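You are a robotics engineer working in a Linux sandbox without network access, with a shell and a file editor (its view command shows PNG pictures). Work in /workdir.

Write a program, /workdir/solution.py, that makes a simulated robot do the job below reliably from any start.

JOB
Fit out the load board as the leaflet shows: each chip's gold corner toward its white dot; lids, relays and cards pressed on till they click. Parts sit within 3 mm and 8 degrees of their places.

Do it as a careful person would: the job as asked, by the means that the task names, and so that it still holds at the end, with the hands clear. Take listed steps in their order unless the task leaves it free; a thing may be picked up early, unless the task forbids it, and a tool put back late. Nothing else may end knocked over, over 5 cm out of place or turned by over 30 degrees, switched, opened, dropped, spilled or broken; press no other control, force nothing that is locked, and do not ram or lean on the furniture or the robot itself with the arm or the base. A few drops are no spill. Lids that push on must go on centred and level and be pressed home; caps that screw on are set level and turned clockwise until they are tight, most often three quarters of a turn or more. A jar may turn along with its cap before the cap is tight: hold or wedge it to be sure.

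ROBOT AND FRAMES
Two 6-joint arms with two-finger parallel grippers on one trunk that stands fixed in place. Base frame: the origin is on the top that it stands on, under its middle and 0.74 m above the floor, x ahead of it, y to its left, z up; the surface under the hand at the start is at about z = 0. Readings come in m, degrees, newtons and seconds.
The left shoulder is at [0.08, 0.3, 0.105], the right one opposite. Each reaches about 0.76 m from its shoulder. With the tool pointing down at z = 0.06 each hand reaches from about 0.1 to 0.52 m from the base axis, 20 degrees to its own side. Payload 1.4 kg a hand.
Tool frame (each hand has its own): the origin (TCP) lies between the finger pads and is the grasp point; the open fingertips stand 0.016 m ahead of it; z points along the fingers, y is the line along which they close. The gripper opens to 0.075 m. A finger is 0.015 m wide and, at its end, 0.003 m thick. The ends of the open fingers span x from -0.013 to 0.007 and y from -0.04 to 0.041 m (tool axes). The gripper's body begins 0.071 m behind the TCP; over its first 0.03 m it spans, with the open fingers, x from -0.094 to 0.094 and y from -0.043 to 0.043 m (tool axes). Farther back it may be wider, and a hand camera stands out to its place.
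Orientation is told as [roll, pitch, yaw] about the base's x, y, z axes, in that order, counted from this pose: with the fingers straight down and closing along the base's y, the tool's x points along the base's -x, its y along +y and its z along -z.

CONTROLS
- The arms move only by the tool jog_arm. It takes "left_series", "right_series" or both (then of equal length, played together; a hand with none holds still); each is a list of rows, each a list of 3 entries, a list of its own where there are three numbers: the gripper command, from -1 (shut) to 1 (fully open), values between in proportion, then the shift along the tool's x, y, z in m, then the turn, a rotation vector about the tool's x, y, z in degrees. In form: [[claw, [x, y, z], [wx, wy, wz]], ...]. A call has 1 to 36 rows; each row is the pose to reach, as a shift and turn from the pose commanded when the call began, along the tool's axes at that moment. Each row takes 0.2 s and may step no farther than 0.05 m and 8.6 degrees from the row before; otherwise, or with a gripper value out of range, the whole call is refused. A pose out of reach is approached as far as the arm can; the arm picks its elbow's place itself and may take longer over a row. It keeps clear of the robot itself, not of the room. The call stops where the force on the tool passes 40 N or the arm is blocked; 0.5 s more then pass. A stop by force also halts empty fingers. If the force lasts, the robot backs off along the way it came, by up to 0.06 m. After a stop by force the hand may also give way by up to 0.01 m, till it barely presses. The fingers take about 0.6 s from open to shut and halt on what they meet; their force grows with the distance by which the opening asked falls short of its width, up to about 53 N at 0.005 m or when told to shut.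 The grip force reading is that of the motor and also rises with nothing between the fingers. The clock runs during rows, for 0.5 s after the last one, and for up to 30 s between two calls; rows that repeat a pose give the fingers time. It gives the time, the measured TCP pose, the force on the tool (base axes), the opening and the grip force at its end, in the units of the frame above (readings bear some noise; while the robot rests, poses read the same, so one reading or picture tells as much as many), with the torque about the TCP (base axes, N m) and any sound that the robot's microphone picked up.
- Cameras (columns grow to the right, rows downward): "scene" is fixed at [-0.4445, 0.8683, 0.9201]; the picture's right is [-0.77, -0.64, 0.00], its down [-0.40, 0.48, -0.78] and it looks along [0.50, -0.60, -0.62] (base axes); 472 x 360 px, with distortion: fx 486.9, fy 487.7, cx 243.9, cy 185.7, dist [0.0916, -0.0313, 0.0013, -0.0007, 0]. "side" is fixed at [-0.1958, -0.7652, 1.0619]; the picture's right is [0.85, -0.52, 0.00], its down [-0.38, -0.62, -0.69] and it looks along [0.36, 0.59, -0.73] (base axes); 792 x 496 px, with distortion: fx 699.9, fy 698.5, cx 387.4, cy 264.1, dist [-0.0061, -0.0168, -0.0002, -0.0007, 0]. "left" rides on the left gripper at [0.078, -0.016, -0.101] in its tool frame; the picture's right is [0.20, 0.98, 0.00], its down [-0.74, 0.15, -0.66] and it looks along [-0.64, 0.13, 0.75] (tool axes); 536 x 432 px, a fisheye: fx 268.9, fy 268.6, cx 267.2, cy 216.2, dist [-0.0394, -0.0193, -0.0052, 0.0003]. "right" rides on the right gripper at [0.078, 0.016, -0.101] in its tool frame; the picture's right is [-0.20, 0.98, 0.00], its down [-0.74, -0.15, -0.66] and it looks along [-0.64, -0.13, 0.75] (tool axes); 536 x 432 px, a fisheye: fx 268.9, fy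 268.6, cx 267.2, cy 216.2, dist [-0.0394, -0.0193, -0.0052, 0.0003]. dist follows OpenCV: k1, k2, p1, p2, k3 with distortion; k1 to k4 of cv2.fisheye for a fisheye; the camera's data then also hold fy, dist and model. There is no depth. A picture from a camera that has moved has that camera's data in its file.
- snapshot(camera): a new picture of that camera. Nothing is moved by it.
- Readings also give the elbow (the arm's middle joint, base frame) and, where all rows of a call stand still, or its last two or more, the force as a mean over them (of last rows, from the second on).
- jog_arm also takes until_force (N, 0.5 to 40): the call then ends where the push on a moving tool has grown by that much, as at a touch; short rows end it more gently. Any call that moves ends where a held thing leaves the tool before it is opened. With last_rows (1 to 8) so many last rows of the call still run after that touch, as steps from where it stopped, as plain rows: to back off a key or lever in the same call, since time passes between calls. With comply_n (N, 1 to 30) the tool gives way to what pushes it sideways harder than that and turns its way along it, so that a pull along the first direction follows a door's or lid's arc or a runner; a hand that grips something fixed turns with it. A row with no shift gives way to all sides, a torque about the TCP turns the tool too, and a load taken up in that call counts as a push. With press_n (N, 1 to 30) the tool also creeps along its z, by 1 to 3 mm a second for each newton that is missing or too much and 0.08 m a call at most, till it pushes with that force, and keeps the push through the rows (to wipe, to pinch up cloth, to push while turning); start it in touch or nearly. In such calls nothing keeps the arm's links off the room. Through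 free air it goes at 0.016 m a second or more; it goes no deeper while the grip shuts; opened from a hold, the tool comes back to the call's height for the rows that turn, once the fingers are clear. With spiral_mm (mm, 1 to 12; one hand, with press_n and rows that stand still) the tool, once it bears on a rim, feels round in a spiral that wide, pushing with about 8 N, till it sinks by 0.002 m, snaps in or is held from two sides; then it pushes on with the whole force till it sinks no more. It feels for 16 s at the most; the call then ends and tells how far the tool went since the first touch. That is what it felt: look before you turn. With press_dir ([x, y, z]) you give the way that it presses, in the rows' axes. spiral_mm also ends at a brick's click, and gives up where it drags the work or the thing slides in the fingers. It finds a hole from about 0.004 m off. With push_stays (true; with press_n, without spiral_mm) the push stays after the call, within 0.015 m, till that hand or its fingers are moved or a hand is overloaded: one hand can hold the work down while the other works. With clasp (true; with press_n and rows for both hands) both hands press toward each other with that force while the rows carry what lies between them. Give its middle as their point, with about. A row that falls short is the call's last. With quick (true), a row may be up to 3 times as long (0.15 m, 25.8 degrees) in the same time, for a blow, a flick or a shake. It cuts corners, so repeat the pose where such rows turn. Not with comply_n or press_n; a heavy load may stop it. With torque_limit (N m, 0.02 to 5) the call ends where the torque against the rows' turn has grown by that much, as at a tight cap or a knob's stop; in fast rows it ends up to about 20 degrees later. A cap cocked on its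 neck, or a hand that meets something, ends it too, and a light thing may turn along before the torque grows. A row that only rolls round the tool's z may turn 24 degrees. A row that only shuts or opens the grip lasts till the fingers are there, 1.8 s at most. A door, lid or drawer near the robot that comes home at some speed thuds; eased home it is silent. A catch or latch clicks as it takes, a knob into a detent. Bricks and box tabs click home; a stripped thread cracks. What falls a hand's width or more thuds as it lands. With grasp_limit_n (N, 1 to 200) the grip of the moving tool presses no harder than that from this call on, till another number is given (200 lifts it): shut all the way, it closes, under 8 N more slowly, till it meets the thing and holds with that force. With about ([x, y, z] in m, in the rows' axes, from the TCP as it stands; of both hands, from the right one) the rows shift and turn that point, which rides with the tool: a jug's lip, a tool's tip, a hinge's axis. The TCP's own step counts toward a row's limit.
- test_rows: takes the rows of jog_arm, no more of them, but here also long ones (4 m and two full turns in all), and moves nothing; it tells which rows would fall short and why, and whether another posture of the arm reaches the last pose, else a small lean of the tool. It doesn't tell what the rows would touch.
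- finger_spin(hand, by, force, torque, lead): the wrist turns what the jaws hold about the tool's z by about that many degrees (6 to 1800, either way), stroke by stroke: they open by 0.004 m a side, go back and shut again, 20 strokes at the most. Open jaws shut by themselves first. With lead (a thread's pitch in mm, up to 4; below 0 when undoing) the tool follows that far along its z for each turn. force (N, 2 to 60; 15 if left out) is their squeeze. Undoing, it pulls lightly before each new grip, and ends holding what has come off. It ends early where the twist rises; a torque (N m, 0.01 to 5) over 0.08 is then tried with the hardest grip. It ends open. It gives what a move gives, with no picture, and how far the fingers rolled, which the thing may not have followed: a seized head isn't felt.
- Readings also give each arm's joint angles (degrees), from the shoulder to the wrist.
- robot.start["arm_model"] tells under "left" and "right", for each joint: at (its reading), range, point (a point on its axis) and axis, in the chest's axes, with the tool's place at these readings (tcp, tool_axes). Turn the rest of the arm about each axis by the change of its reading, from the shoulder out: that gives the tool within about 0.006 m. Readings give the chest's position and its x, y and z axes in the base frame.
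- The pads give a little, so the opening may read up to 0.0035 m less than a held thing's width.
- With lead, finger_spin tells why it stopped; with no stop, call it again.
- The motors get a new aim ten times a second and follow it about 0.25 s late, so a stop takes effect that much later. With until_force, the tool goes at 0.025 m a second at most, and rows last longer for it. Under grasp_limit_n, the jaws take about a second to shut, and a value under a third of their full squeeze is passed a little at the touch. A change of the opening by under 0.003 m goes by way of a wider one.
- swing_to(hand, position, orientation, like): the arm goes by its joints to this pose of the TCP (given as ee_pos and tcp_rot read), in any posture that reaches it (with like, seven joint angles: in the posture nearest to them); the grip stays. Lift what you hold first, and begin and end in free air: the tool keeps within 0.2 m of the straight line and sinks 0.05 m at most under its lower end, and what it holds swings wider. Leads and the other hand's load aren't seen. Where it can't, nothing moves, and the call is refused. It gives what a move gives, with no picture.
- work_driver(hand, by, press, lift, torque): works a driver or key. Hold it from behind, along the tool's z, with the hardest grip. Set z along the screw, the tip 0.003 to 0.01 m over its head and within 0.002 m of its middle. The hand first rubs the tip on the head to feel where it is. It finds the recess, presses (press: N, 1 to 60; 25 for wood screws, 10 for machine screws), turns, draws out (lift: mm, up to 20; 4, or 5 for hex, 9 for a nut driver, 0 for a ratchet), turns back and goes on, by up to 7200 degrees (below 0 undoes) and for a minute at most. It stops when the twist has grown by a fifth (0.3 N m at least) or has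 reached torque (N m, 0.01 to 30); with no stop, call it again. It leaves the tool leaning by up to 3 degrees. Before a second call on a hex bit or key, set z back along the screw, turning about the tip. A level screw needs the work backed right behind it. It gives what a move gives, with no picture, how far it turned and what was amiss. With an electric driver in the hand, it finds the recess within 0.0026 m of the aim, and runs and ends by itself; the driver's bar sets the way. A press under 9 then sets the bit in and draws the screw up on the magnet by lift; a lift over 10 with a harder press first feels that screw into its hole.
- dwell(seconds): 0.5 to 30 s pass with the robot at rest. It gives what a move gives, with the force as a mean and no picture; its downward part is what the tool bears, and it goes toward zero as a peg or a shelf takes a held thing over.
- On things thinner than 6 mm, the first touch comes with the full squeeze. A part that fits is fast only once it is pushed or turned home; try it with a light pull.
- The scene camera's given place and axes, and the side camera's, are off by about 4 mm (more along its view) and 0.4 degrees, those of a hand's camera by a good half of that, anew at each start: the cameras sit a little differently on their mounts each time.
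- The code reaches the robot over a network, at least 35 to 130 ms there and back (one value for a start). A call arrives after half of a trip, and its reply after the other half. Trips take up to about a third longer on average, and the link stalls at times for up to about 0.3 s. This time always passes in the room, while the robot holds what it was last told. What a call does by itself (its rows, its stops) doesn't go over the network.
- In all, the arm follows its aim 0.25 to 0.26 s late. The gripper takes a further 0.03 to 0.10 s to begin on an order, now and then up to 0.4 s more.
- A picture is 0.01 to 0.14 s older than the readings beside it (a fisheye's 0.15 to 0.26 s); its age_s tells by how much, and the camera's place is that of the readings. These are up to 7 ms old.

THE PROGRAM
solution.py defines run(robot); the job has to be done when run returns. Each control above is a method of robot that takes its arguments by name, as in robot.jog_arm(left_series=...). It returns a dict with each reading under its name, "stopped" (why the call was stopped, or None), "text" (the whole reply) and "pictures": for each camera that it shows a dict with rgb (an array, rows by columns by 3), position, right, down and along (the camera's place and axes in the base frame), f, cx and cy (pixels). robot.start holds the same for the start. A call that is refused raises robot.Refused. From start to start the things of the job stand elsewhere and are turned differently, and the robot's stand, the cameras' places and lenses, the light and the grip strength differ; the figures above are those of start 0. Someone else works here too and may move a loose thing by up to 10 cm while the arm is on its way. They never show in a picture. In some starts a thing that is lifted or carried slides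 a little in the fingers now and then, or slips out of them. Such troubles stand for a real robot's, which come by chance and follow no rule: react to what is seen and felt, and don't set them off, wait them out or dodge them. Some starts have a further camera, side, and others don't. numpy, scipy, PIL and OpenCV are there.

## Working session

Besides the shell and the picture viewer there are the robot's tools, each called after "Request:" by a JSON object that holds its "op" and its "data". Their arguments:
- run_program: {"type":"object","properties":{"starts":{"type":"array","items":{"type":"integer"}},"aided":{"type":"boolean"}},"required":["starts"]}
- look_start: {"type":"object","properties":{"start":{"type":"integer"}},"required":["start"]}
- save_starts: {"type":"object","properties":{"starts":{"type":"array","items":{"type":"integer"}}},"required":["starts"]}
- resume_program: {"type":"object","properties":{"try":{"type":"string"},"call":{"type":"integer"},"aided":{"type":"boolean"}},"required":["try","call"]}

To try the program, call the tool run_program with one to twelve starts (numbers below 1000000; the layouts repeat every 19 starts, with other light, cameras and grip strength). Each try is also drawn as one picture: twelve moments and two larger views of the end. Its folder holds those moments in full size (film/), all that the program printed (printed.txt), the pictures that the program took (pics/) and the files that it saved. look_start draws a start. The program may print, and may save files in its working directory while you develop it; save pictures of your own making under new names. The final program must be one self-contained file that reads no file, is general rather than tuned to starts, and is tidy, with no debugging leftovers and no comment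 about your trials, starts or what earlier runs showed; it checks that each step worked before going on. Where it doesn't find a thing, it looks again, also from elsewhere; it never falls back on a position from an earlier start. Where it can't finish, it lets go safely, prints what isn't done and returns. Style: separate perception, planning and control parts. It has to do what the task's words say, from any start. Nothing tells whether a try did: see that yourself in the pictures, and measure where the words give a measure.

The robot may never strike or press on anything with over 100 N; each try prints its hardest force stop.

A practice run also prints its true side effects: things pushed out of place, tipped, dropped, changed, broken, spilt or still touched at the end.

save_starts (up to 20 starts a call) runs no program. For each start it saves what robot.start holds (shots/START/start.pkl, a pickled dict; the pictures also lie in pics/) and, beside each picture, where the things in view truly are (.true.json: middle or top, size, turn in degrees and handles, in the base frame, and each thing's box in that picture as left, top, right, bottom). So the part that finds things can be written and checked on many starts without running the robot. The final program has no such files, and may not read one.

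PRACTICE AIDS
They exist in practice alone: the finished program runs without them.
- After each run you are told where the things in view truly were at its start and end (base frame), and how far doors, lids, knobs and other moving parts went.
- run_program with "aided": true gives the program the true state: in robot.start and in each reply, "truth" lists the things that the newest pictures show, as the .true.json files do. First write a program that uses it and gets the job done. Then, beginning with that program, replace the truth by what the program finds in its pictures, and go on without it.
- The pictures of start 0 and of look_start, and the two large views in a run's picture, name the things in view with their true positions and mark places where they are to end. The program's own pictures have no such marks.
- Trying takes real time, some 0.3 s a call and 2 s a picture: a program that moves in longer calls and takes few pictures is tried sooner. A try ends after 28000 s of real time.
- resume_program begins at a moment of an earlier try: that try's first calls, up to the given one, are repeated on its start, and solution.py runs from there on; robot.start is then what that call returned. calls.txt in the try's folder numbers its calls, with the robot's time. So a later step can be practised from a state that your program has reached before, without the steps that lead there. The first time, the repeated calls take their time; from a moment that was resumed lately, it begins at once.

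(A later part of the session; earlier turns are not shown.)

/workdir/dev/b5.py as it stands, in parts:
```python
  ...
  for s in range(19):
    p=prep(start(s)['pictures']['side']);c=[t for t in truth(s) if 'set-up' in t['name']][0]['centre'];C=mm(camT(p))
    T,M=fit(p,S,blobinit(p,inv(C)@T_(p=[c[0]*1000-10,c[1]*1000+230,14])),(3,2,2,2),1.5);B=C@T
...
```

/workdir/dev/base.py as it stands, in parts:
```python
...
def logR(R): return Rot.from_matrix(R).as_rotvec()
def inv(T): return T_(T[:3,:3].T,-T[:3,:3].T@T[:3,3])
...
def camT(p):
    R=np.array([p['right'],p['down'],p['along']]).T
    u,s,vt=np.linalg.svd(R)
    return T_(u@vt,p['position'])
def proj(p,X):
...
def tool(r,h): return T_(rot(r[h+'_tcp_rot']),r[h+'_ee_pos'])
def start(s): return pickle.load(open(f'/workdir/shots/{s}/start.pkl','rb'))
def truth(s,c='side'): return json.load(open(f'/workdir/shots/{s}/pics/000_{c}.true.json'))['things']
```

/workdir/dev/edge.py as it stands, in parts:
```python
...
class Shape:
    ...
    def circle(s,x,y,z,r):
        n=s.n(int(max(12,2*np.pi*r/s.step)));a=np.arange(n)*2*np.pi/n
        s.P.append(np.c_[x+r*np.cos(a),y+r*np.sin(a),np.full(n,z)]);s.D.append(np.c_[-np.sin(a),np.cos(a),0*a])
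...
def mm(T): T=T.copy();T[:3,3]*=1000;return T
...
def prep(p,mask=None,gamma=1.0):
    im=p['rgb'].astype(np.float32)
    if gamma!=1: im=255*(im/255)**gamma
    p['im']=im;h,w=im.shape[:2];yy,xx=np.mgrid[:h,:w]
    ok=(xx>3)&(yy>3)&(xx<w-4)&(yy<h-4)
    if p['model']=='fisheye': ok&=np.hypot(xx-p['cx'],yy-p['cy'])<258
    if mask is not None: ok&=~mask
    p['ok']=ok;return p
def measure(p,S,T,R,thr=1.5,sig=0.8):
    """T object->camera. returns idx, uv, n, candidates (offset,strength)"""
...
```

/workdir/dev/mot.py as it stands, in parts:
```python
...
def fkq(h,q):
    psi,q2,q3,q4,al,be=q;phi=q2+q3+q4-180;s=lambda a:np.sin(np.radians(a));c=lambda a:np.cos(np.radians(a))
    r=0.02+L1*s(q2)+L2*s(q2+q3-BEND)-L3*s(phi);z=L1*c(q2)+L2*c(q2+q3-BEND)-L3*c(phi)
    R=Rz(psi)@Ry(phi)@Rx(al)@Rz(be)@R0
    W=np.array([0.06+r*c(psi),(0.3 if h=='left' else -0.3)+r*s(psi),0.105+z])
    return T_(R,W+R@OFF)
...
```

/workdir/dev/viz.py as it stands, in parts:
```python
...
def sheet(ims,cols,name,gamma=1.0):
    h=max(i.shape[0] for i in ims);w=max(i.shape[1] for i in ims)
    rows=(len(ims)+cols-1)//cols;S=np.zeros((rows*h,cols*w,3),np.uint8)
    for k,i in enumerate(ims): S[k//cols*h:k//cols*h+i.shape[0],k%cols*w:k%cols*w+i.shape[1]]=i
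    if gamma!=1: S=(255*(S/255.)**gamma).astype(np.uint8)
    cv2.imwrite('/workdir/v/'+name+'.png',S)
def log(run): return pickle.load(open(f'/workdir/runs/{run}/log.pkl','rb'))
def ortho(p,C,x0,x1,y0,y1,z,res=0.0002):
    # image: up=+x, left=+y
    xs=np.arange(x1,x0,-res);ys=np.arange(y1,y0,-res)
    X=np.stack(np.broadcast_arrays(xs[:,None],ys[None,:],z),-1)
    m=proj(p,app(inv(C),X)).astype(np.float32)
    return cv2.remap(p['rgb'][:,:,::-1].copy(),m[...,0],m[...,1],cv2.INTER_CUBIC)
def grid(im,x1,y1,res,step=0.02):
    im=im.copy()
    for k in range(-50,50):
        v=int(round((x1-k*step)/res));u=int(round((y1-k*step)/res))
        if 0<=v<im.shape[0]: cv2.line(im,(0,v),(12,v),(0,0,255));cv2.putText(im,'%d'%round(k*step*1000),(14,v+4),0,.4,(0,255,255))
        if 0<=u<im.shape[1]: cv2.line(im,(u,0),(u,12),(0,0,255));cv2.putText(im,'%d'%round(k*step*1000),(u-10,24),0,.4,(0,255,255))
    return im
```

View /workdir/v/a.png

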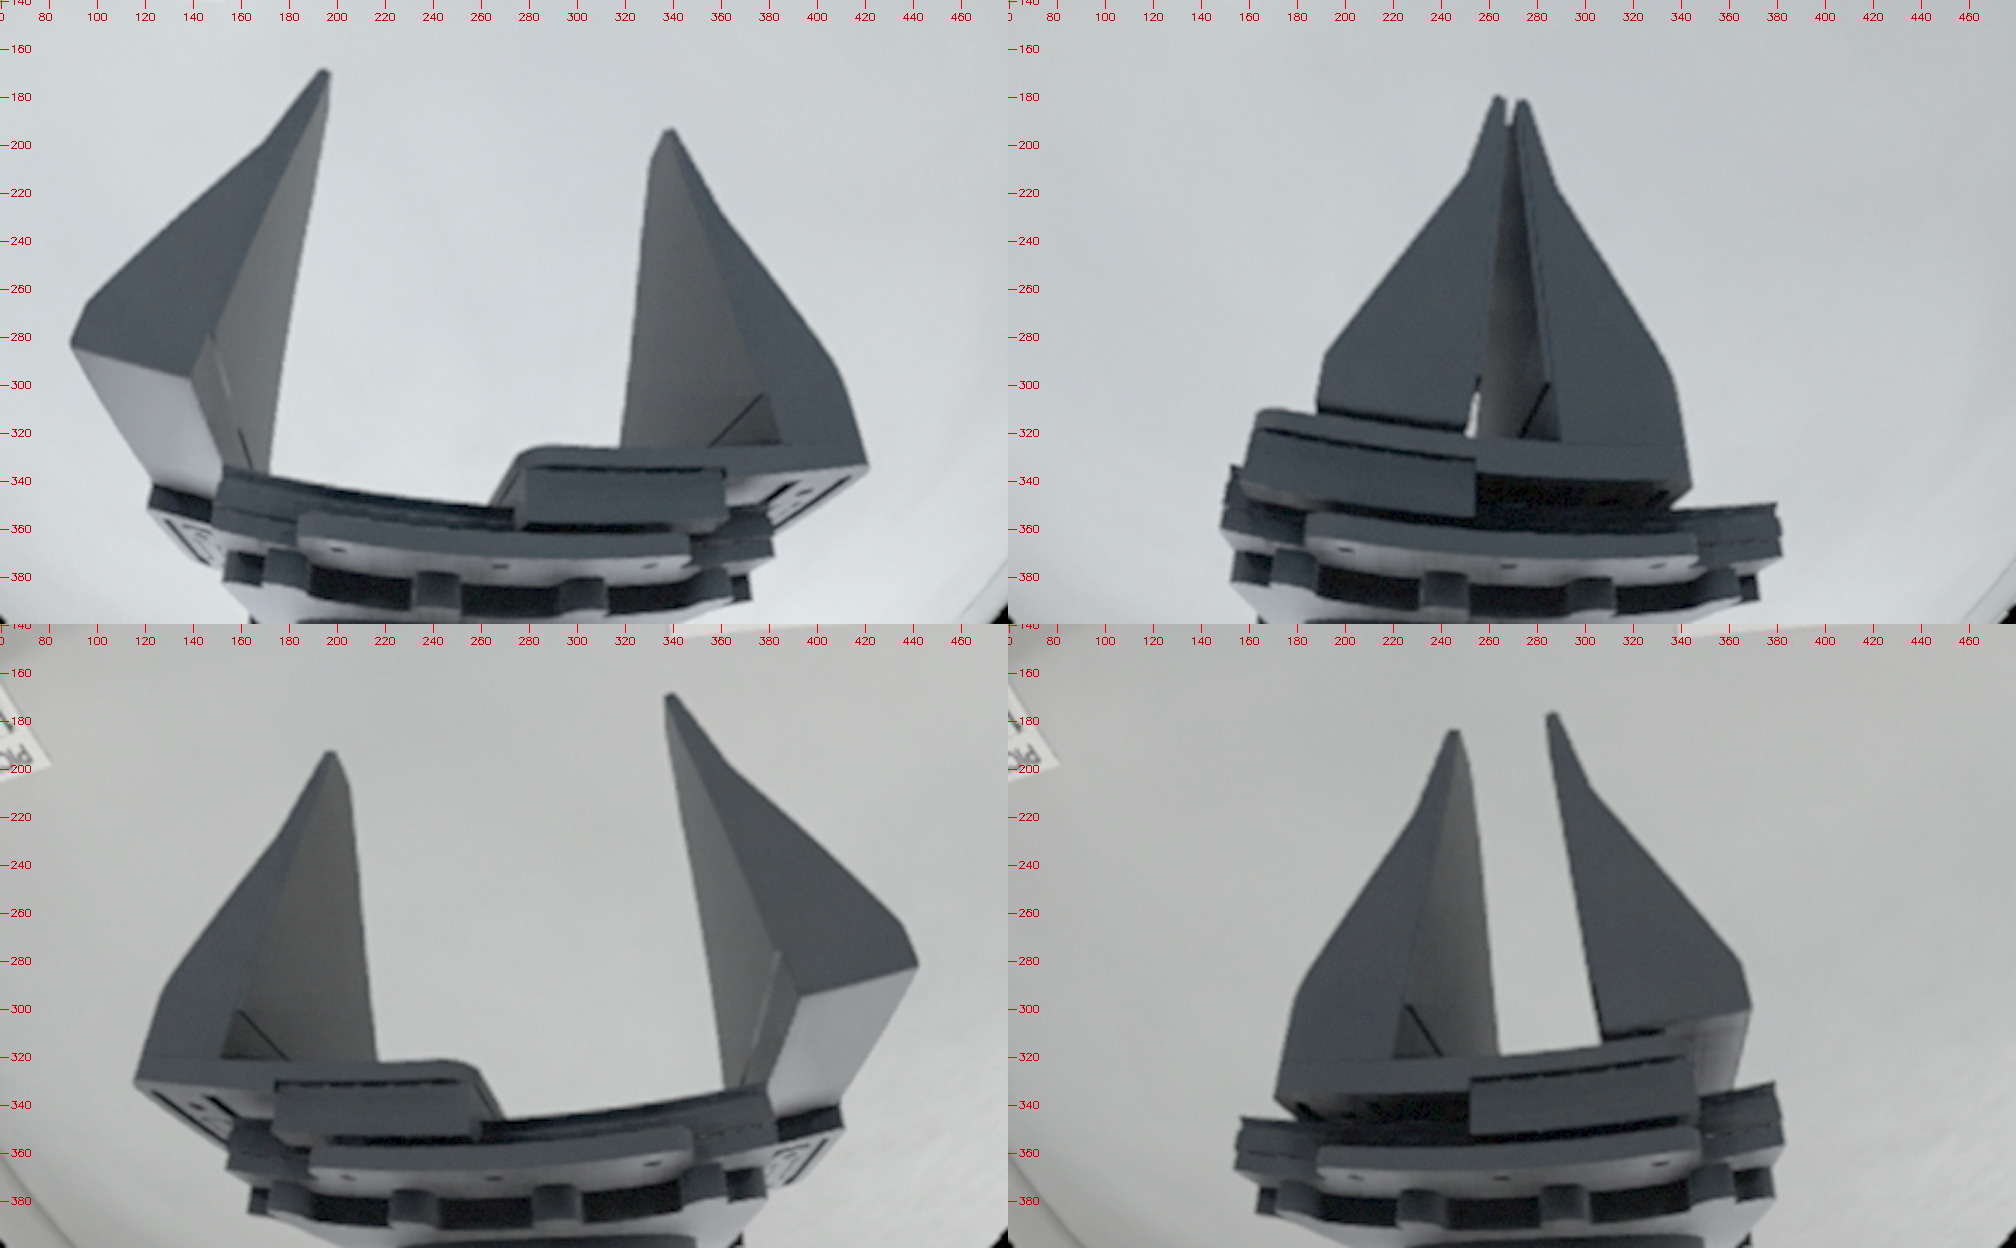

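```bash
cd /workdir/dev; cat > t.py <<'E'
from viz import *
ims=[]
for s in range(19):
    p=start(s)['pictures']['side'];C=camT(p)
    im=grid(ortho(p,C,-0.08,0.68,-0.62,0.88,0.005,0.003),0.68,0.88,0.003,0.2);cv2.putText(im,str(s),(5,245),0,.8,(0,0,255),2);ims.append(im)
sheet(ims,4,'a',0.8)
for s in range(19):
    print(s,[(t['name'][:8],[int(x*1000) for x in t['centre']],t['yaw'],t['tilt']) for t in truth(s) if 'card' in t['name'] and t['tilt']!=82 or 'card' not in t['name'] and t['tilt']>1])
print([(t['name'],t['centre'],t['size']) for t in truth(1)][14:])
E
python t.py
```

```text
0 []
1 []
2 []
3 []
4 [('orange r', [188, 34, 11], 73.0, 90)]
5 [('red plug', [173, 12, 11], -8.0, 95)]
6 [('yellow p', [427, -95, 11], -176.0, 102)]
7 [('yellow p', [414, -57, 11], -90.0, 94)]
8 []
9 [('orange r', [401, -189, 8], 156.0, 90)]
10 [('heat sin', [310, -172, 14], -69.0, 3)]
11 []
12 []
13 []
14 [('red plug', [206, 207, 11], -59.0, 103)]
15 [('heat sin', [299, 16, 14], 69.0, 3)]
16 [('red plug', [390, 78, 28], 0.0, 2)]
17 [('heat sin', [390, 201, 14], 37.0, 3), ('orange r', [447, 86, 11], 51.0, 90), ('white re', [433, 151, 8], 76.0, 90)]
18 [('yellow p', [282, -382, 12], 62.0, 106)]
[('red plug-in card', [0.352, -0.412, 0.004], [0.012, 0.056, 0.047]), ('yellow plug-in card', [0.149, -0.114, 0.004], [0.012, 0.056, 0.047])]
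```

View /workdir/v/a.png

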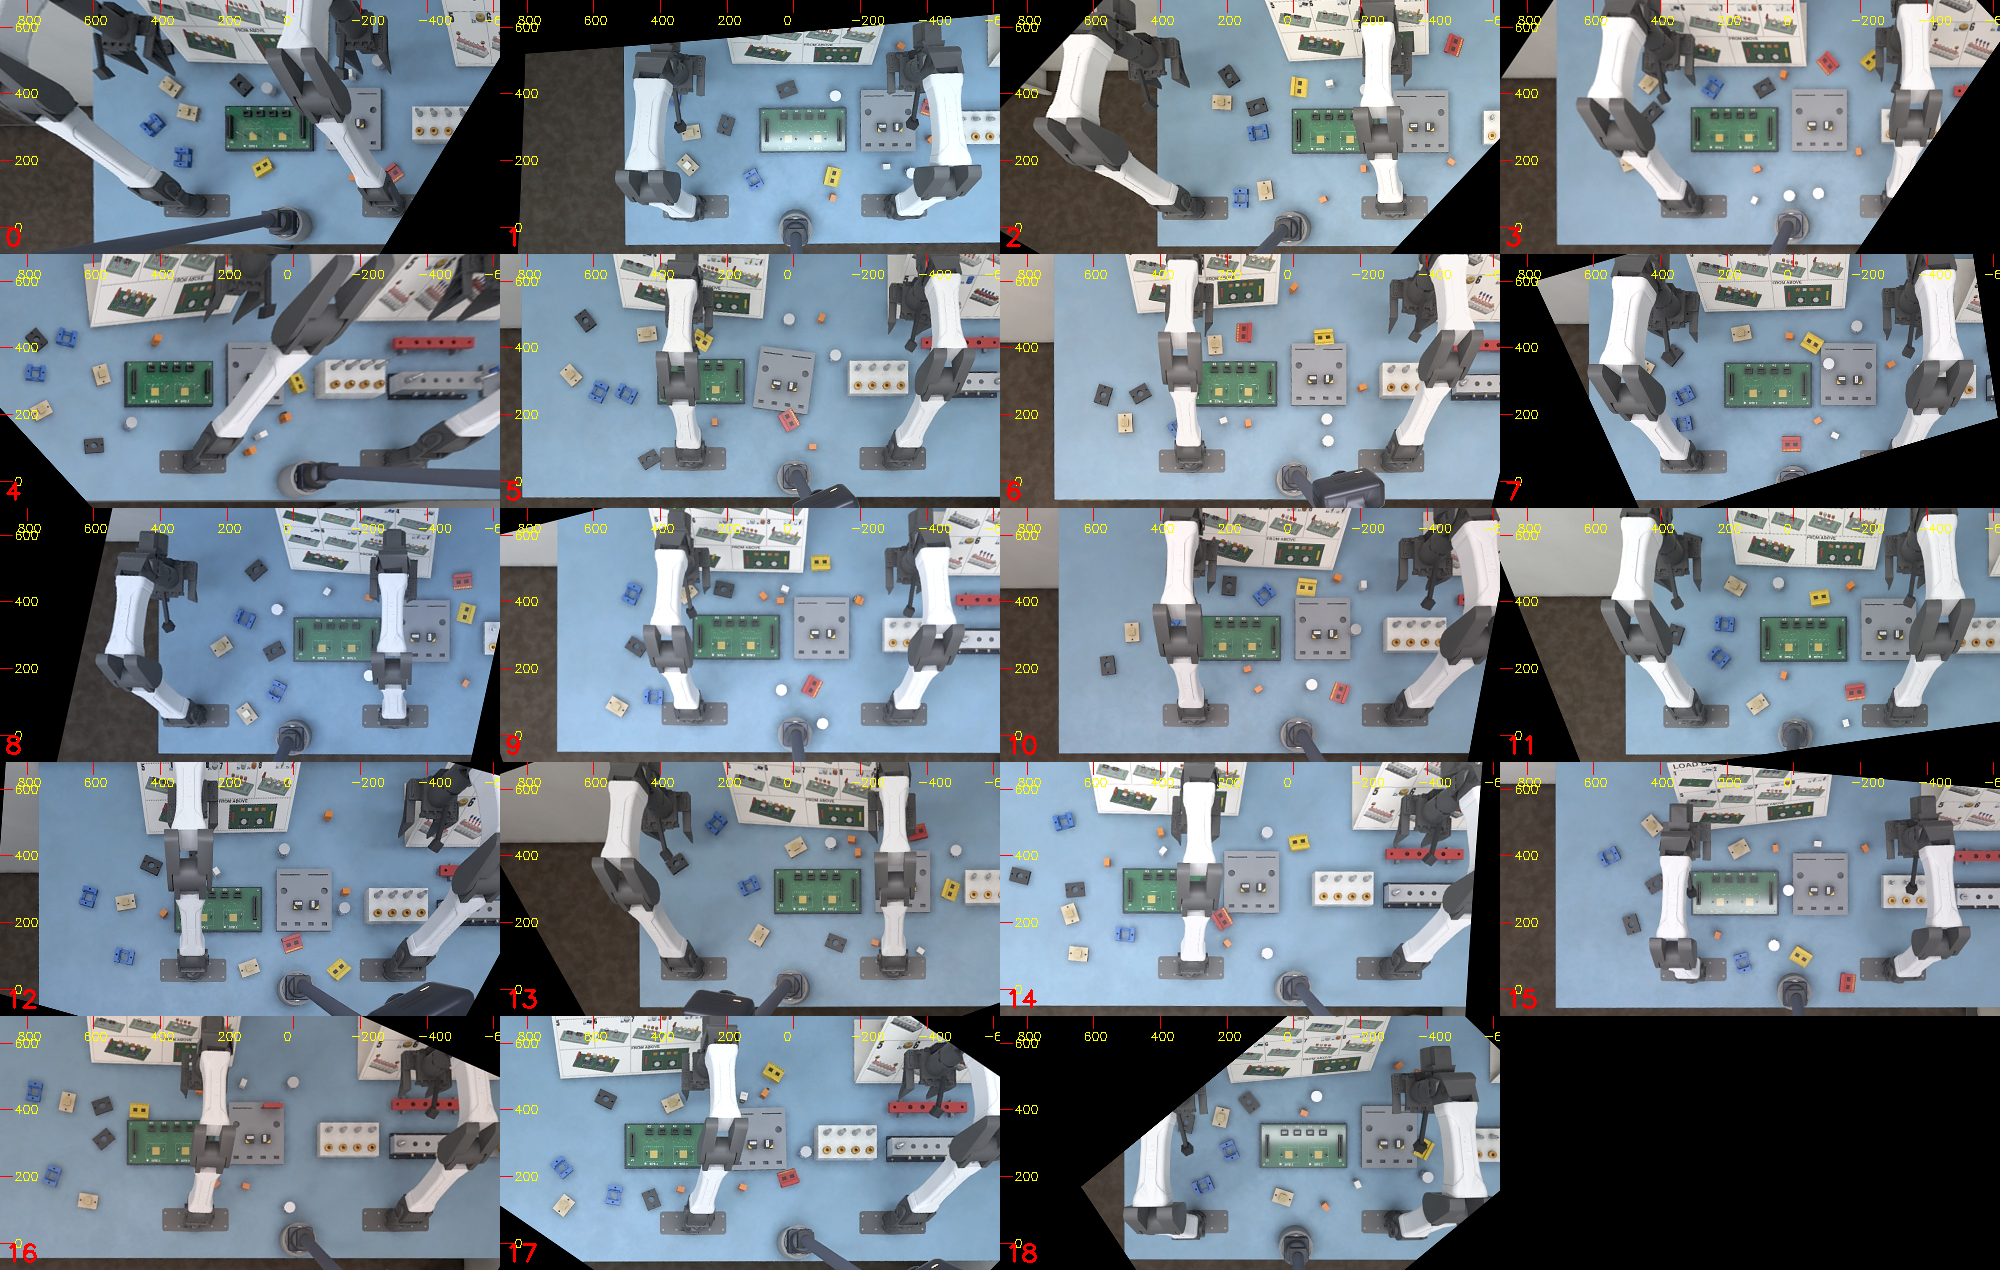

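```bash
cd /workdir/dev; cat > f1.py <<'E'
from edge import *
np.set_printoptions(precision=2,suppress=True,linewidth=170,floatmode='fixed')
obs=[];keys=[]
def add(key,p,r,h):
    if key not in keys: keys.append(key)
    obs.append(dict(k=keys.index(key),p=prep(dict(p)),X=mm(inv(tool(r,h))@camT(p)),w=r[h+'_width']*1000,h=h))
for s in(0,1,7,17):
    for e in log(f'006_start{s}'):
        if e['tag']=='grip': add((s,e['h']),e['pic'],e['r'],e['h'])
for s in range(19):
    r=start(s)
    for h in('left','right'): add((s,h),r['pictures'][h],r,h)
XN={h:np.mean([o['X'] for o in obs if o['h']==h],0) for h in('left','right')}
for h in XN: print(h,np.array2string(XN[h],precision=5),np.std([o['X'] for o in obs if o['h']==h],0)[:3,3])
for o in obs:
    u,_,vt=np.linalg.svd(XN[o['h']][:3,:3]);o['X']=T_(u@vt,XN[o['h']][:3,3])
o=obs[10]
def back(uv,axis,val):
    d=o['X'][:3,:3]@ray(o['p'],np.array(uv,float));c=o['X'][:3,3];return c+d*(val-c[axis])/d[axis]
w=o['w']/2
V=np.array([back(uv,0,7) for uv in[(337,193.5),(341,194),(360,228),(409,293),(385,324)]]+[back(uv,1,w) for uv in[(331,206),(318,326)]])-[0,w,0];print(V)
# 0 tip inner,1 tip outer,2 knee,3 shoulder,4 inner front base,5 back tip,6 back base
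EDG=[(0,1,1),(1,2,5),(2,3,10),(0,4,12),(0,5,2),(5,6,12)]
def pts(V,o):
    P=[];D=[];
    for s in(-1,1):
        W=(V+[0,o['w']/2,0])*[1,s,1]
        for a,b,n in EDG:
            t=np.linspace(.15,.8 if n>=10 else .85,n) if n>1 else np.array([.5]);P.append(W[a]+t[:,None]*(W[b]-W[a]));D.append(np.tile((W[b]-W[a])/np.linalg.norm(W[b]-W[a]),(n,1)))
    return np.vstack(P),np.vstack(D)
eid=np.tile(np.repeat(np.arange(6),[e[2] for e in EDG]),2);sg=np.repeat([-1,1],len(eid)//2)
def cam(o,y): return inv(o['X']@T_(rv(np.radians(y[3:])),y[:3]))
Y=np.zeros((len(keys),6));V[[0,4,5,6],1]=0;V0=V.copy()
for R in(10,8,5,3,2,2,2,2):
    for o in obs:
        S=Shape();S.P,S.D=pts(V,o);S.boxes=np.zeros((0,2,3));S.ridge=np.zeros(len(S.P));M=measure(o['p'],S,cam(o,Y[o['k']]),R,thr=2)
        i=M['i'];k=abs(M['off']).argmin(1) if R<6 else np.zeros(len(i),int);off=M['off'][np.arange(len(i)),k]
        inner=sg[i]*o['X'][1,3]<o['w']/2-6;outer=sg[i]*o['X'][1,3]>o['w']/2+2
        good=(abs(off)<50)&((eid[i]<3)|((eid[i]==3)&outer)|((eid[i]>3)&inner&(o['w']>15)))&((eid[i]<3)|(o['w']>10))
        o['m']=(i[good],(M['u']+M['n']*off[:,None])[good],M['n'][good])
    def res(V,o,y):
        i,pt,n=o['m'];return ((proj(o['p'],app(cam(o,y),pts(V,o)[0][i]))-pt)*n).sum(1)
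    for it in range(3):
        n=21+Y.size;H=np.zeros((n,n));g=np.zeros(n);sv=np.full((7,3),5. if R<6 else .5);sv[[0,4,5,6],1]=.3
        pw=np.r_[1/sv.ravel()**2,np.tile(1/np.array([2,2,3,.2,.2,.2])**2,len(keys))];H+=np.diag(pw);g+=pw*np.r_[(V-V0).ravel(),Y.ravel()];rr=[]
        for o in obs:
            y=Y[o['k']];r=res(V,o,y);rr.append(r)
            J=np.stack([(res(V+e.reshape(7,3),o,y)-r)/.01 for e in np.eye(21)*.01]+[(res(V,o,y+e)-r)/.01 for e in np.eye(6)*.01],1)
            w_=1/.4**2/(1+(r/(R/5))**2)**2;ix=np.r_[np.arange(21),21+6*o['k']+np.arange(6)];H[np.ix_(ix,ix)]+=J.T@(J*w_[:,None]);g[ix]+=J.T@(w_*r)
        d=-np.linalg.solve(H,g);V=V+d[:21].reshape(7,3);Y+=d[21:].reshape(-1,6)
    print(R,np.median(abs(np.concatenate(rr))))
print(V);print(np.sqrt(np.diag(np.linalg.inv(H)))[:27]);print(Y.mean(0),Y.std(0))
for k,y in list(zip(keys,Y))[:8]: print(k,y)
pickle.dump((V,keys,Y),open('f1.pkl','wb'))
ims=[]
for o in [obs[k] for k in(10,12,13,14,35,38)]:
    im=cv2.resize(o['p']['rgb'][:,:,::-1],None,fx=3,fy=3,interpolation=cv2.INTER_CUBIC)
    for q in proj(o['p'],app(cam(o,Y[o['k']]),pts(V,o)[0])): cv2.circle(im,tuple(np.round((q+.5)*24-4).astype(int)),12,(0,0,255),-1,cv2.LINE_AA,3)
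    ims.append(im[450:950,400:1200])
sheet(ims,2,'a',.7)
E
OMP_NUM_THREADS=1 python f1.py; python - <<'E'
import json;print(open('/workdir/start0/pics/000_left.json').read()[:700])
E
```

```text
left [[   0.20272   -0.73842   -0.64315   78.10051]
 [   0.97924    0.15282    0.13319  -15.68464]
 [  -0.00006   -0.65680    0.75407 -100.25622]
 [   0.00000    0.00000    0.00000    1.00000]] [0.59 0.69 0.45]
right [[  -0.20327   -0.73847   -0.64292   77.88342]
 [   0.97912   -0.15337   -0.13340   16.10448]
 [  -0.00009   -0.65661    0.75423 -101.06690]
 [   0.00000    0.00000    0.00000    1.00000]] [0.37 0.25 0.19]
[[  7.00  -1.66   9.64]
 [  7.00   0.73   9.92]
 [  7.00   4.89 -15.03]
 [  7.00  19.80 -50.52]
 [  7.00   3.20 -64.28]
 [ -4.56   0.00  13.73]
 [-45.27   0.00 -38.80]]
10 0.14769691055717882
8 0.11004520250934563
5 0.1101814842794756
3 0.10101304389530905
2 0.09635117131706458
2 0.09683471765078605
2 0.09501419199987149
2 0.09368987353146904
[[  5.93   0.36  16.12]
 [  5.34   2.99  14.19]
 [  5.52   7.53 -12.04]
 [  5.61  22.96 -49.16]
 [ -4.62   0.85 -58.99]
 [ -8.34  -0.17  13.52]
 [-42.12   1.43 -26.01]]
[0.45 0.07 0.48 0.40 0.14 0.81 0.40 0.04 0.44 0.40 1.93 4.62 4.16 0.22 4.86 0.43 0.05 0.45 2.92 0.14 3.43 0.15 0.35 0.48 0.08 0.06 0.04]
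[ 0.05 -0.00 -0.42  0.00  0.04  0.01] [1.41 1.31 2.81 0.08 0.11 0.10]
(0, 'left') [ 0.85 -0.89  0.43 -0.12 -0.01 -0.10]
(0, 'right') [ 0.32  0.36 -1.32  0.21  0.25  0.17]
(1, 'left') [-0.28 -1.17 -2.43 -0.03 -0.08  0.02]
(1, 'right') [ 0.20 -1.53 -3.78 -0.09 -0.07 -0.20]
(7, 'left') [-0.39  0.08 -2.03  0.12 -0.14  0.02]
(7, 'right') [-1.94  1.37 -2.83  0.03  0.38  0.03]
(17, 'left') [-1.20 -0.92 -1.16 -0.08 -0.34 -0.11]
(17, 'right') [-0.95 -1.07 -1.26  0.07  0.27  0.22]
{"position": [0.3217, 0.2802, 0.2185], "right": [-0.205, 0.9788, -0.0004], "down": [0.7466, 0.1566, 0.6466], "along": [0.6329, 0.1323, -0.7629], "f": 268.9, "cx": 267.2, "cy": 216.2, "fy": 268.6, "dist": [-0.0394, -0.0193, -0.0052, 0.0003], "model": "fisheye", "age_s": 0.234}
```

View /workdir/v/a.png

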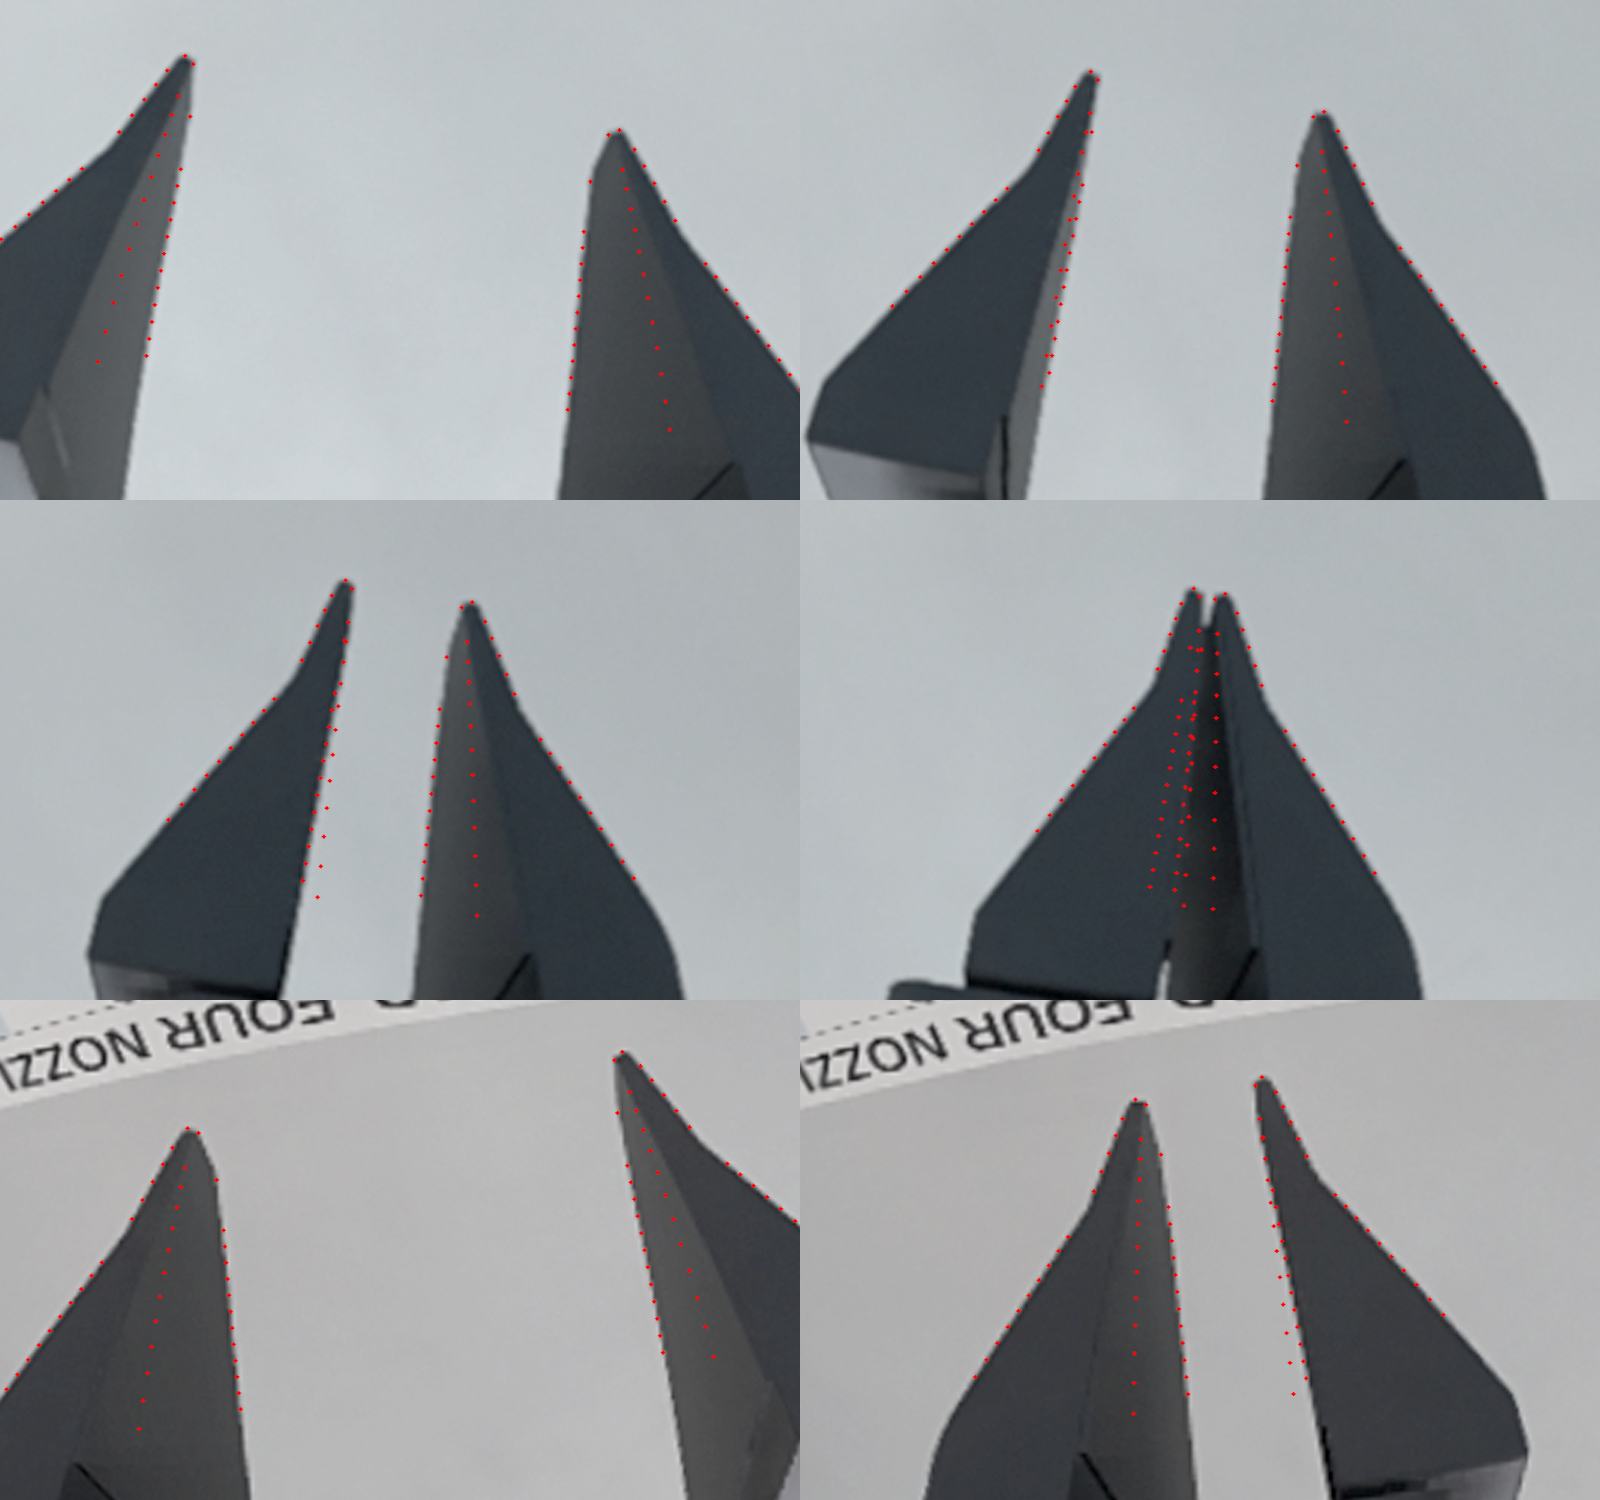

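```bash
cd /workdir/dev; python - <<'E'
import re
s=open('f1.py').read()
s=s.replace("Y=np.zeros((len(keys),6));V[[0,4,5,6],1]=0;V0=V.copy()","_,_,Y=pickle.load(open('f1.pkl','rb'));V=np.array([[6,.3,16],[5.5,3,14.5],[5.5,7.5,-12],[5.6,23,-49],[5.6,.3,-59],[-8.3,0,13.5],[-42,1,-26.]]);V0=V.copy()")
s=s.replace("for R in(10,8,5,3,2,2,2,2)","for R in(3,3,2,2,2)").replace("((eid[i]==3)&outer)","((eid[i]==3)&(outer|inner))").replace("5. if R<6 else .5","2.").replace("thr=2","thr=1.2")
s=s.replace("for o in obs:\n    u,_,vt","print([ (o['k'],o['X'][:3,3].round(1).tolist()) for o in obs[:22]+obs[40:52]])\nfor o in obs:\n    u,_,vt")
open('f1.py','w').write(s)
E
OMP_NUM_THREADS=1 python f1.py | tail -n +9
```

```text
[(0, [78.0, -15.7, -99.6]), (0, [77.9, -15.8, -99.5]), (0, [78.0, -15.6, -99.6]), (0, [77.9, -15.6, -99.6]), (0, [77.9, -15.6, -99.7]), (1, [77.9, 15.9, -100.8]), (1, [78.0, 16.3, -101.0]), (1, [77.8, 16.3, -101.0]), (1, [77.9, 15.7, -101.1]), (1, [77.7, 16.2, -100.7]), (2, [77.7, -15.9, -99.6]), (2, [77.9, -15.5, -99.8]), (2, [78.0, -16.2, -99.5]), (2, [78.0, -16.3, -99.4]), (2, [78.0, -16.3, -99.5]), (3, [77.5, 16.3, -101.2]), (3, [77.5, 16.3, -101.3]), (3, [77.5, 16.3, -101.3]), (3, [77.5, 16.4, -101.2]), (3, [77.5, 16.4, -101.2]), (4, [78.0, -15.2, -100.1]), (4, [78.1, -15.0, -100.1]), (0, [77.3, -15.8, -101.1]), (1, [78.3, 16.0, -100.9]), (2, [77.1, -16.1, -100.7]), (3, [78.5, 16.1, -100.9]), (8, [79.2, -15.3, -100.5]), (9, [77.8, 16.1, -101.6]), (10, [77.8, -15.6, -100.6]), (11, [78.3, 16.2, -101.2]), (12, [77.8, -17.0, -100.3]), (13, [78.6, 16.7, -101.1]), (14, [77.7, -15.2, -100.4]), (15, [78.5, 15.9, -101.0])]
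[[  7.00  -1.66   9.64]
 [  7.00   0.73   9.92]
 [  7.00   4.89 -15.03]
 [  7.00  19.80 -50.52]
 [  7.00   3.20 -64.28]
 [ -4.56   0.00  13.73]
 [-45.27   0.00 -38.80]]
3 0.11691101139825474
3 0.12036826540137197
2 0.1150520899298038
2 0.111296032295532
2 0.11022789316934697
[[  4.81  -0.34  14.85]
 [  5.32   2.62  16.20]
 [  5.47   7.52 -11.98]
 [  5.57  22.91 -49.03]
 [  6.07   3.01 -53.60]
 [ -9.84  -0.16  11.72]
 [-41.82   1.52 -25.24]]
[0.36 0.04 0.41 0.36 0.04 0.41 0.36 0.04 0.40 0.36 0.78 1.85 0.36 0.10 1.91 0.39 0.05 0.42 1.32 0.08 1.51 0.13 0.33 0.42 0.08 0.05 0.04]
[ 0.03  0.01 -0.36  0.00  0.05 -0.00] [1.38 1.31 2.82 0.08 0.13 0.11]
(0, 'left') [ 0.75 -0.89  0.48 -0.13  0.02 -0.13]
(0, 'right') [ 0.30  0.32 -1.30  0.17  0.27  0.17]
(1, 'left') [-0.37 -1.11 -2.29  0.00 -0.04  0.00]
(1, 'right') [ 0.26 -1.56 -3.70 -0.11 -0.08 -0.18]
(7, 'left') [-0.42  0.06 -2.02  0.09 -0.15 -0.02]
(7, 'right') [-1.81  1.36 -2.72  0.02  0.34  0.06]
(17, 'left') [-1.19 -0.91 -1.14 -0.09 -0.35 -0.12]
(17, 'right') [-0.89 -1.01 -1.11  0.11  0.24  0.21]
```

```bash
cd /workdir/dev; cat > t.py <<'E'
from mot import *
from viz import log
np.set_printoptions(precision=2,suppress=True,linewidth=170,floatmode='fixed')
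def Q(r,h):
    j=r[h+'_joint angles'];s=1 if h=='left' else -1
    return np.array([-s*j[0],j[1],j[3],j[4],s*(j[5]-90),s*j[6]])
six=lambda D:np.r_[D[:3,3]*1000,np.degrees(logR(D[:3,:3]))]
for run in('005_start0','005_start1','005_start7','006_start1'):
  L=log(run)
  for h in('left','right'):
    E=[e for e in L if e['cam']==h and e['h']==h]
    X0=inv(tool(E[0]['r'],h))@camT(E[0]['pic'])
    A=np.array([six(inv(tool(e['r'],h))@camT(e['pic'])@inv(X0)) for e in E])
    B=np.array([six(inv(fkq(h,Q(e['r'],h)))@camT(e['pic'])@inv(X0)) for e in E])
    Cc=np.array([six(inv(fkq(h,Q(e['r'],h)))@tool(e['r'],h)) for e in E])
    print(run,h,len(E),'tool-cam',A.std(0),'fk-cam',B.std(0),'fk-tool',Cc.std(0),Cc.mean(0))
L=log('006_start1')
for e in L[:5]: print(e['r']['left_ee_pos'],e['r']['left_tcp_rot'],e['r']['left_joint angles'],e['pic']['position'],e['pic']['along'])
E
OMP_NUM_THREADS=1 python t.py
```

```text
005_start0 left 34 tool-cam [0.66 0.78 0.31 0.06 0.10 0.04] fk-cam [0.62 0.79 0.36 0.07 0.09 0.05] fk-tool [0.23 0.25 0.21 0.06 0.05 0.05] [-0.03 -0.01 -0.17  0.00  0.01  0.01]
005_start0 right 34 tool-cam [0.28 0.19 0.17 0.08 0.08 0.03] fk-cam [0.31 0.29 0.27 0.07 0.08 0.04] fk-tool [0.22 0.22 0.23 0.04 0.05 0.04] [ 0.06  0.08 -0.10 -0.01  0.01  0.00]
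005_start1 left 34 tool-cam [0.49 0.73 0.22 0.04 0.06 0.03] fk-cam [0.49 0.82 0.26 0.06 0.06 0.04] fk-tool [0.20 0.21 0.18 0.06 0.05 0.05] [-0.05 -0.04 -0.07  0.01  0.01 -0.00]
005_start1 right 34 tool-cam [0.27 0.29 0.15 0.05 0.06 0.04] fk-cam [0.35 0.35 0.16 0.07 0.06 0.04] fk-tool [0.26 0.18 0.18 0.06 0.04 0.05] [-0.04  0.02 -0.17 -0.01 -0.01  0.00]
005_start7 left 34 tool-cam [1.05 0.71 0.28 0.04 0.06 0.03] fk-cam [1.06 0.71 0.32 0.06 0.06 0.05] fk-tool [0.20 0.19 0.20 0.05 0.04 0.05] [-0.01 -0.03 -0.12  0.01 -0.01 -0.01]
005_start7 right 34 tool-cam [0.21 0.27 0.15 0.03 0.03 0.03] fk-cam [0.31 0.32 0.28 0.04 0.06 0.04] fk-tool [0.25 0.20 0.24 0.04 0.05 0.05] [-0.10 -0.03 -0.12  0.00 -0.00 -0.00]
006_start1 left 16 tool-cam [0.26 0.57 0.32 0.03 0.04 0.03] fk-cam [0.29 0.57 0.24 0.04 0.05 0.04] fk-tool [0.35 0.30 0.18 0.07 0.05 0.04] [-0.11  0.02 -0.16 -0.02 -0.03 -0.01]
006_start1 right 17 tool-cam [0.26 0.25 0.12 0.04 0.05 0.04] fk-cam [0.26 0.31 0.17 0.05 0.05 0.05] fk-tool [0.30 0.22 0.18 0.05 0.05 0.03] [-0.03 -0.04 -0.07 -0.01 -0.02 -0.03]
[0.4797, 0.2998, 0.2809] [0.4, -64.7, -0.7] [-0.1, -9.6, 0.0, 100.1, 24.9, 89.7, -0.3] [0.36 0.28 0.25] [0.96 0.13 0.26]
[0.4797, 0.2997, 0.281] [-0.2, -64.7, 0.2] [0.0, -9.6, 0.0, 100.1, 24.9, 89.8, 0.0] [0.36 0.28 0.25] [0.96 0.13 0.26]
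[0.4797, 0.3, 0.2812] [0.1, -64.7, -0.2] [0.0, -9.6, 0.0, 100.1, 24.9, 89.8, -0.1] [0.36 0.28 0.25] [0.96 0.13 0.26]
[0.4797, 0.3002, 0.2813] [-0.4, -64.7, 0.2] [-0.1, -9.6, 0.0, 100.0, 24.9, 89.7, 0.0] [0.36 0.28 0.25] [0.96 0.13 0.26]
[0.4797, 0.3001, 0.2813] [0.0, -64.7, -0.2] [-0.1, -9.6, 0.0, 100.0, 24.9, 89.8, -0.1] [0.36 0.28 0.25] [0.96 0.13 0.26]
```

```bash
cd /workdir/dev; cat > t.py <<'E'
from mot import *
from viz import log
np.set_printoptions(precision=2,suppress=True,linewidth=170,floatmode='fixed')
for run in('005_start0','005_start1','005_start7','005_start11','005_start13','005_start18'):
  L=log(run)
  for h in('left','right'):
    E=[e for e in L if e['cam']==h and e['h']==h]
    A=[];b=[]
    for e in E:
        T=tool(e['r'],h);A.append(np.c_[T[:3,:3],np.eye(3)]);b.append((np.array(e['pic']['position'])-T[:3,3])*1000)
    A=np.vstack(A);b=np.concatenate(b);x=np.linalg.lstsq(A,b,rcond=None)[0]
    x3=np.linalg.lstsq(A[:,:3],b,rcond=None)[0]
    print(run,h,x,(A@x-b).reshape(-1,3).std(0),'const',(A[:,:3]@x3-b).reshape(-1,3).std(0))
E
OMP_NUM_THREADS=1 python t.py; cat b3.py b4.py
```

```text
005_start0 left [  78.16  -16.24 -100.50    0.85    0.47    0.03] [0.16 0.17 0.19] const [0.22 0.28 0.23]
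005_start0 right [  78.17   16.23 -100.56   -0.19   -0.19    0.49] [0.14 0.16 0.16] const [0.17 0.19 0.16]
005_start1 left [  78.23  -16.16 -100.43    1.10    0.19    0.20] [0.14 0.11 0.13] const [0.26 0.42 0.25]
005_start1 right [  78.19   16.21 -100.64   -0.26   -0.11    0.49] [0.17 0.13 0.15] const [0.22 0.19 0.14]
005_start7 left [  78.16  -16.25 -100.54    0.43    1.20   -0.01] [0.13 0.17 0.18] const [0.32 0.24 0.19]
005_start7 right [  78.20   16.14 -100.53   -0.15   -0.27    0.76] [0.15 0.16 0.13] const [0.25 0.21 0.16]
005_start11 left [  78.16  -16.25 -100.60    0.56    0.90   -0.09] [0.16 0.16 0.16] const [0.31 0.21 0.17]
005_start11 right [  78.20   16.20 -100.64   -0.04   -0.27    0.50] [0.12 0.16 0.15] const [0.20 0.20 0.15]
005_start13 left [  78.15  -16.20 -100.52   -0.70   -1.09   -0.02] [0.15 0.12 0.15] const [0.38 0.28 0.24]
005_start13 right [  78.15   16.18 -100.44    0.13    0.35    0.83] [0.20 0.14 0.15] const [0.31 0.23 0.16]
005_start18 left [  78.23  -16.24 -100.50   -0.91   -0.72   -0.01] [0.16 0.17 0.15] const [0.34 0.43 0.20]
005_start18 right [  78.14   16.18 -100.55    0.21    0.24    0.67] [0.13 0.13 0.15] const [0.21 0.24 0.15]
from b1 import *
from mot import fkq,ik
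np.set_printoptions(precision=2,suppress=True,linewidth=170,floatmode='fixed')
def Q(o):
    q=np.array(o['r'][o['h']+'_joint angles'])[[0,1,3,4,5,6]]
    if o['h']=='left': return np.array([-q[0],q[1],q[2],q[3],q[4]-90,q[5]])
    return np.array([q[0],q[1],q[2],q[3],90-q[4],-q[5]])
s_=lambda a:np.sin(np.radians(a));c_=lambda a:np.cos(np.radians(a))
def twists(h,q):
    T=mm(fkq(h,q));out=[]
    for i in range(6):
        d=np.zeros(6);d[i]=1e-3;D=mm(fkq(h,q+d))@inv(T);out.append(np.r_[D[:3,3],logR(D[:3,:3])]/1e-3)
    return np.array(out)
def feats(o):
    q=Q(o);phi=q[1]+q[2]+q[3]-180
    t4=-s_(phi)*c_(q[4]);t5=s_(q[4])*c_(phi)
    t3=s_(q[1]+q[2]-13.76)+0.3*t4;t2=s_(q[1])+0.6*t3
    return q,np.array([t2,t3,t4,t5])
MODELS={}
def run(name,nj,dq,verbose=False):
  res=[]
  for s in (0,1,7,11,13,18):
    O=[o for o in pickle.load(open(f'cal{s}.pkl','rb')) if o['ok']>0.7 and o['n']>200]
    B0=O[0]['C']@O[0]['T'];B0=T_(p=[B0[0,3],B0[1,3],14])
    for o in O:
        o['q'],o['f']=feats(o);o['Fi']=inv(mm(fkq(o['h'],o['q'])))@o['C']
        o['W']=np.linalg.cholesky(np.linalg.inv(np.linalg.inv(o['H'])*0.6**2+np.diag([.3**2]*3+[np.radians(.08)**2]*3))).T
    n=nj+6
    def f(x,raw=False):
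        B=B0@T_(rv(np.radians([0,0,x[3]])),x[:3]);r=[]
        for o in O:
            y=x[4:4+n] if o['h']=='left' else x[4+n:]
            C=mm(fkq(o['h'],o['q']+dq(o,y[6:])))@o['Fi']@T_(rv(np.radians(y[3:6])),y[:3])
            D=inv(o['T'])@inv(C)@B;e=np.r_[D[:3,3],logR(D[:3,:3])]
            r.append(np.r_[e[:3],np.degrees(e[3:])] if raw else o['W']@e)
        if raw: return np.array(r)
        pr=np.r_[[1/3]*3,[1/.5]*3,[1/10]*nj]
        return np.r_[np.concatenate(r),x[4:]*np.r_[pr,pr]]
    x=least_squares(f,np.zeros(4+2*n),loss='soft_l1',max_nfev=12).x;r=f(x,True);res.append(r)
    if verbose:
        print(s,(B0[:3,3]+x[:3]),x[3].round(2),r.std(0));print('  L',x[4:4+n]);print('  R',x[4+n:])
    for o,e in zip(O,r): o['e']=e
    MODELS[name,s]=(O,x)
  print(name,np.vstack(res).std(0))
if __name__=='__main__':
  run('offs',6,lambda o,y:y,True)
  run('offs+grav',10,lambda o,y:y[:6]+np.r_[0,y[6:10]*o['f'],0],True)
  run('offs+gain',12,lambda o,y:y[:6]+y[6:]*(o['q']-[0,10,100,65,0,0])/57.3,True)
from b3 import *
def skew(v): return np.array([[0,-v[2],v[1]],[v[2],0,-v[0]],[-v[1],v[0],0]])
def Ad(T):
    A=np.zeros((6,6));A[:3,:3]=A[3:,3:]=T[:3,:3];A[:3,3:]=skew(T[:3,3])@T[:3,:3];return A
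def ex(x): return T_(rv(x[3:]),x[:3])
def lg(D): return np.r_[D[:3,3],logR(D[:3,:3])]
DATA={}
for s in (0,1,7,11,13,18):
    O=[o for o in pickle.load(open(f'cal{s}.pkl','rb')) if o['ok']>0.7 and o['n']>200]
    for o in O:
        o['q'],o['f']=feats(o);o['F']=mm(fkq(o['h'],o['q']));o['Fi']=inv(o['F'])@o['C'];o['tw']=twists(o['h'],o['q']).T
        o['W']=np.linalg.cholesky(np.linalg.inv(np.linalg.inv(o['H'])*0.6**2+np.diag([.3**2]*3+[np.radians(.08)**2]*3))).T
    DATA[s]=O
rad=np.r_[1,1,1,[np.pi/180]*3]
def run(name,A,sd,verbose=False,extra=None,esd=()):
  res=[];xs=[]
  for s,O in DATA.items():
    B=O[0]['C']@O[0]['T'];B=T_(p=[B[0,3],B[1,3],14]);nj=len(sd);ne=len(esd);n=6+nj+ne;y={h:np.zeros(n) for h in('left','right')}
    pr=1/np.r_[[2]*3,[.3]*3,sd,esd]
    for it in range(5):
        H=np.diag(np.r_[[1e-6]*4,pr**2,pr**2]);g=np.r_[[0]*4,-y['left']*pr**2,-y['right']*pr**2];r=[]
        for o in O:
            h=o['h'];a=A(o);E=extra(o) if extra else np.zeros((6,0))
            C=ex(E@y[h][6+nj:])@mm(fkq(h,o['q']+a@y[h][6:6+nj]))@o['Fi']@ex(y[h][:6]*rad)
            e=lg(inv(B)@C@o['T']);J=np.zeros((6,4+2*n));k=4 if h=='left' else 4+n
            J[:,:4]=-np.eye(6)[:,[0,1,2,5]];J[:,k:k+6]=Ad(inv(B)@C)*rad;J[:,k+6:k+n]=Ad(inv(B))@np.c_[o['tw']@a,E]
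            we=o['W']@e;w=1/(1+(we@we)/50) if it>1 else 1;WJ=o['W']@J;H+=w*WJ.T@WJ;g-=w*WJ.T@we;r.append(e/rad);o['e']=e/rad
        d=np.linalg.solve(H,g);B=B@ex(np.r_[d[:3],0,0,d[3]]);y['left']+=d[4:4+n];y['right']+=d[4+n:]
    r=np.array(r);res.append(r);xs+=list(y.values())
    if verbose: print(s,B[:3,3],np.degrees(logR(B[:3,:3]))[2].round(2),r.std(0))
  xs=np.array(xs);print(name,np.vstack(res).std(0));print('  mean',xs.mean(0));print('  sd  ',xs.std(0));return xs
I=np.eye(6)
if __name__=='__main__':
  run('offs',lambda o:I,[3]*6,True)
  run('offs+grav',lambda o:np.c_[I,I[:,1:5]*o['f']],[3]*10,True)
  gain=lambda o:I*(o['q']-[0,10,100,65,0,0])/57.3
  run('offs+gain',lambda o:np.c_[I,gain(o)],[3]*12,True)
  run('offs+grav+gain',lambda o:np.c_[I,I[:,1:5]*o['f'],gain(o)],[3]*16,True)
  run('offs+grav+base',lambda o:np.c_[I,I[:,1:5]*o['f']],[3]*10,True,lambda o:Ad(T_(p=[60,300 if o['h']=='left' else -300,0]))[:,:5]*rad[:5],[3,3,3,.5,.5])
```

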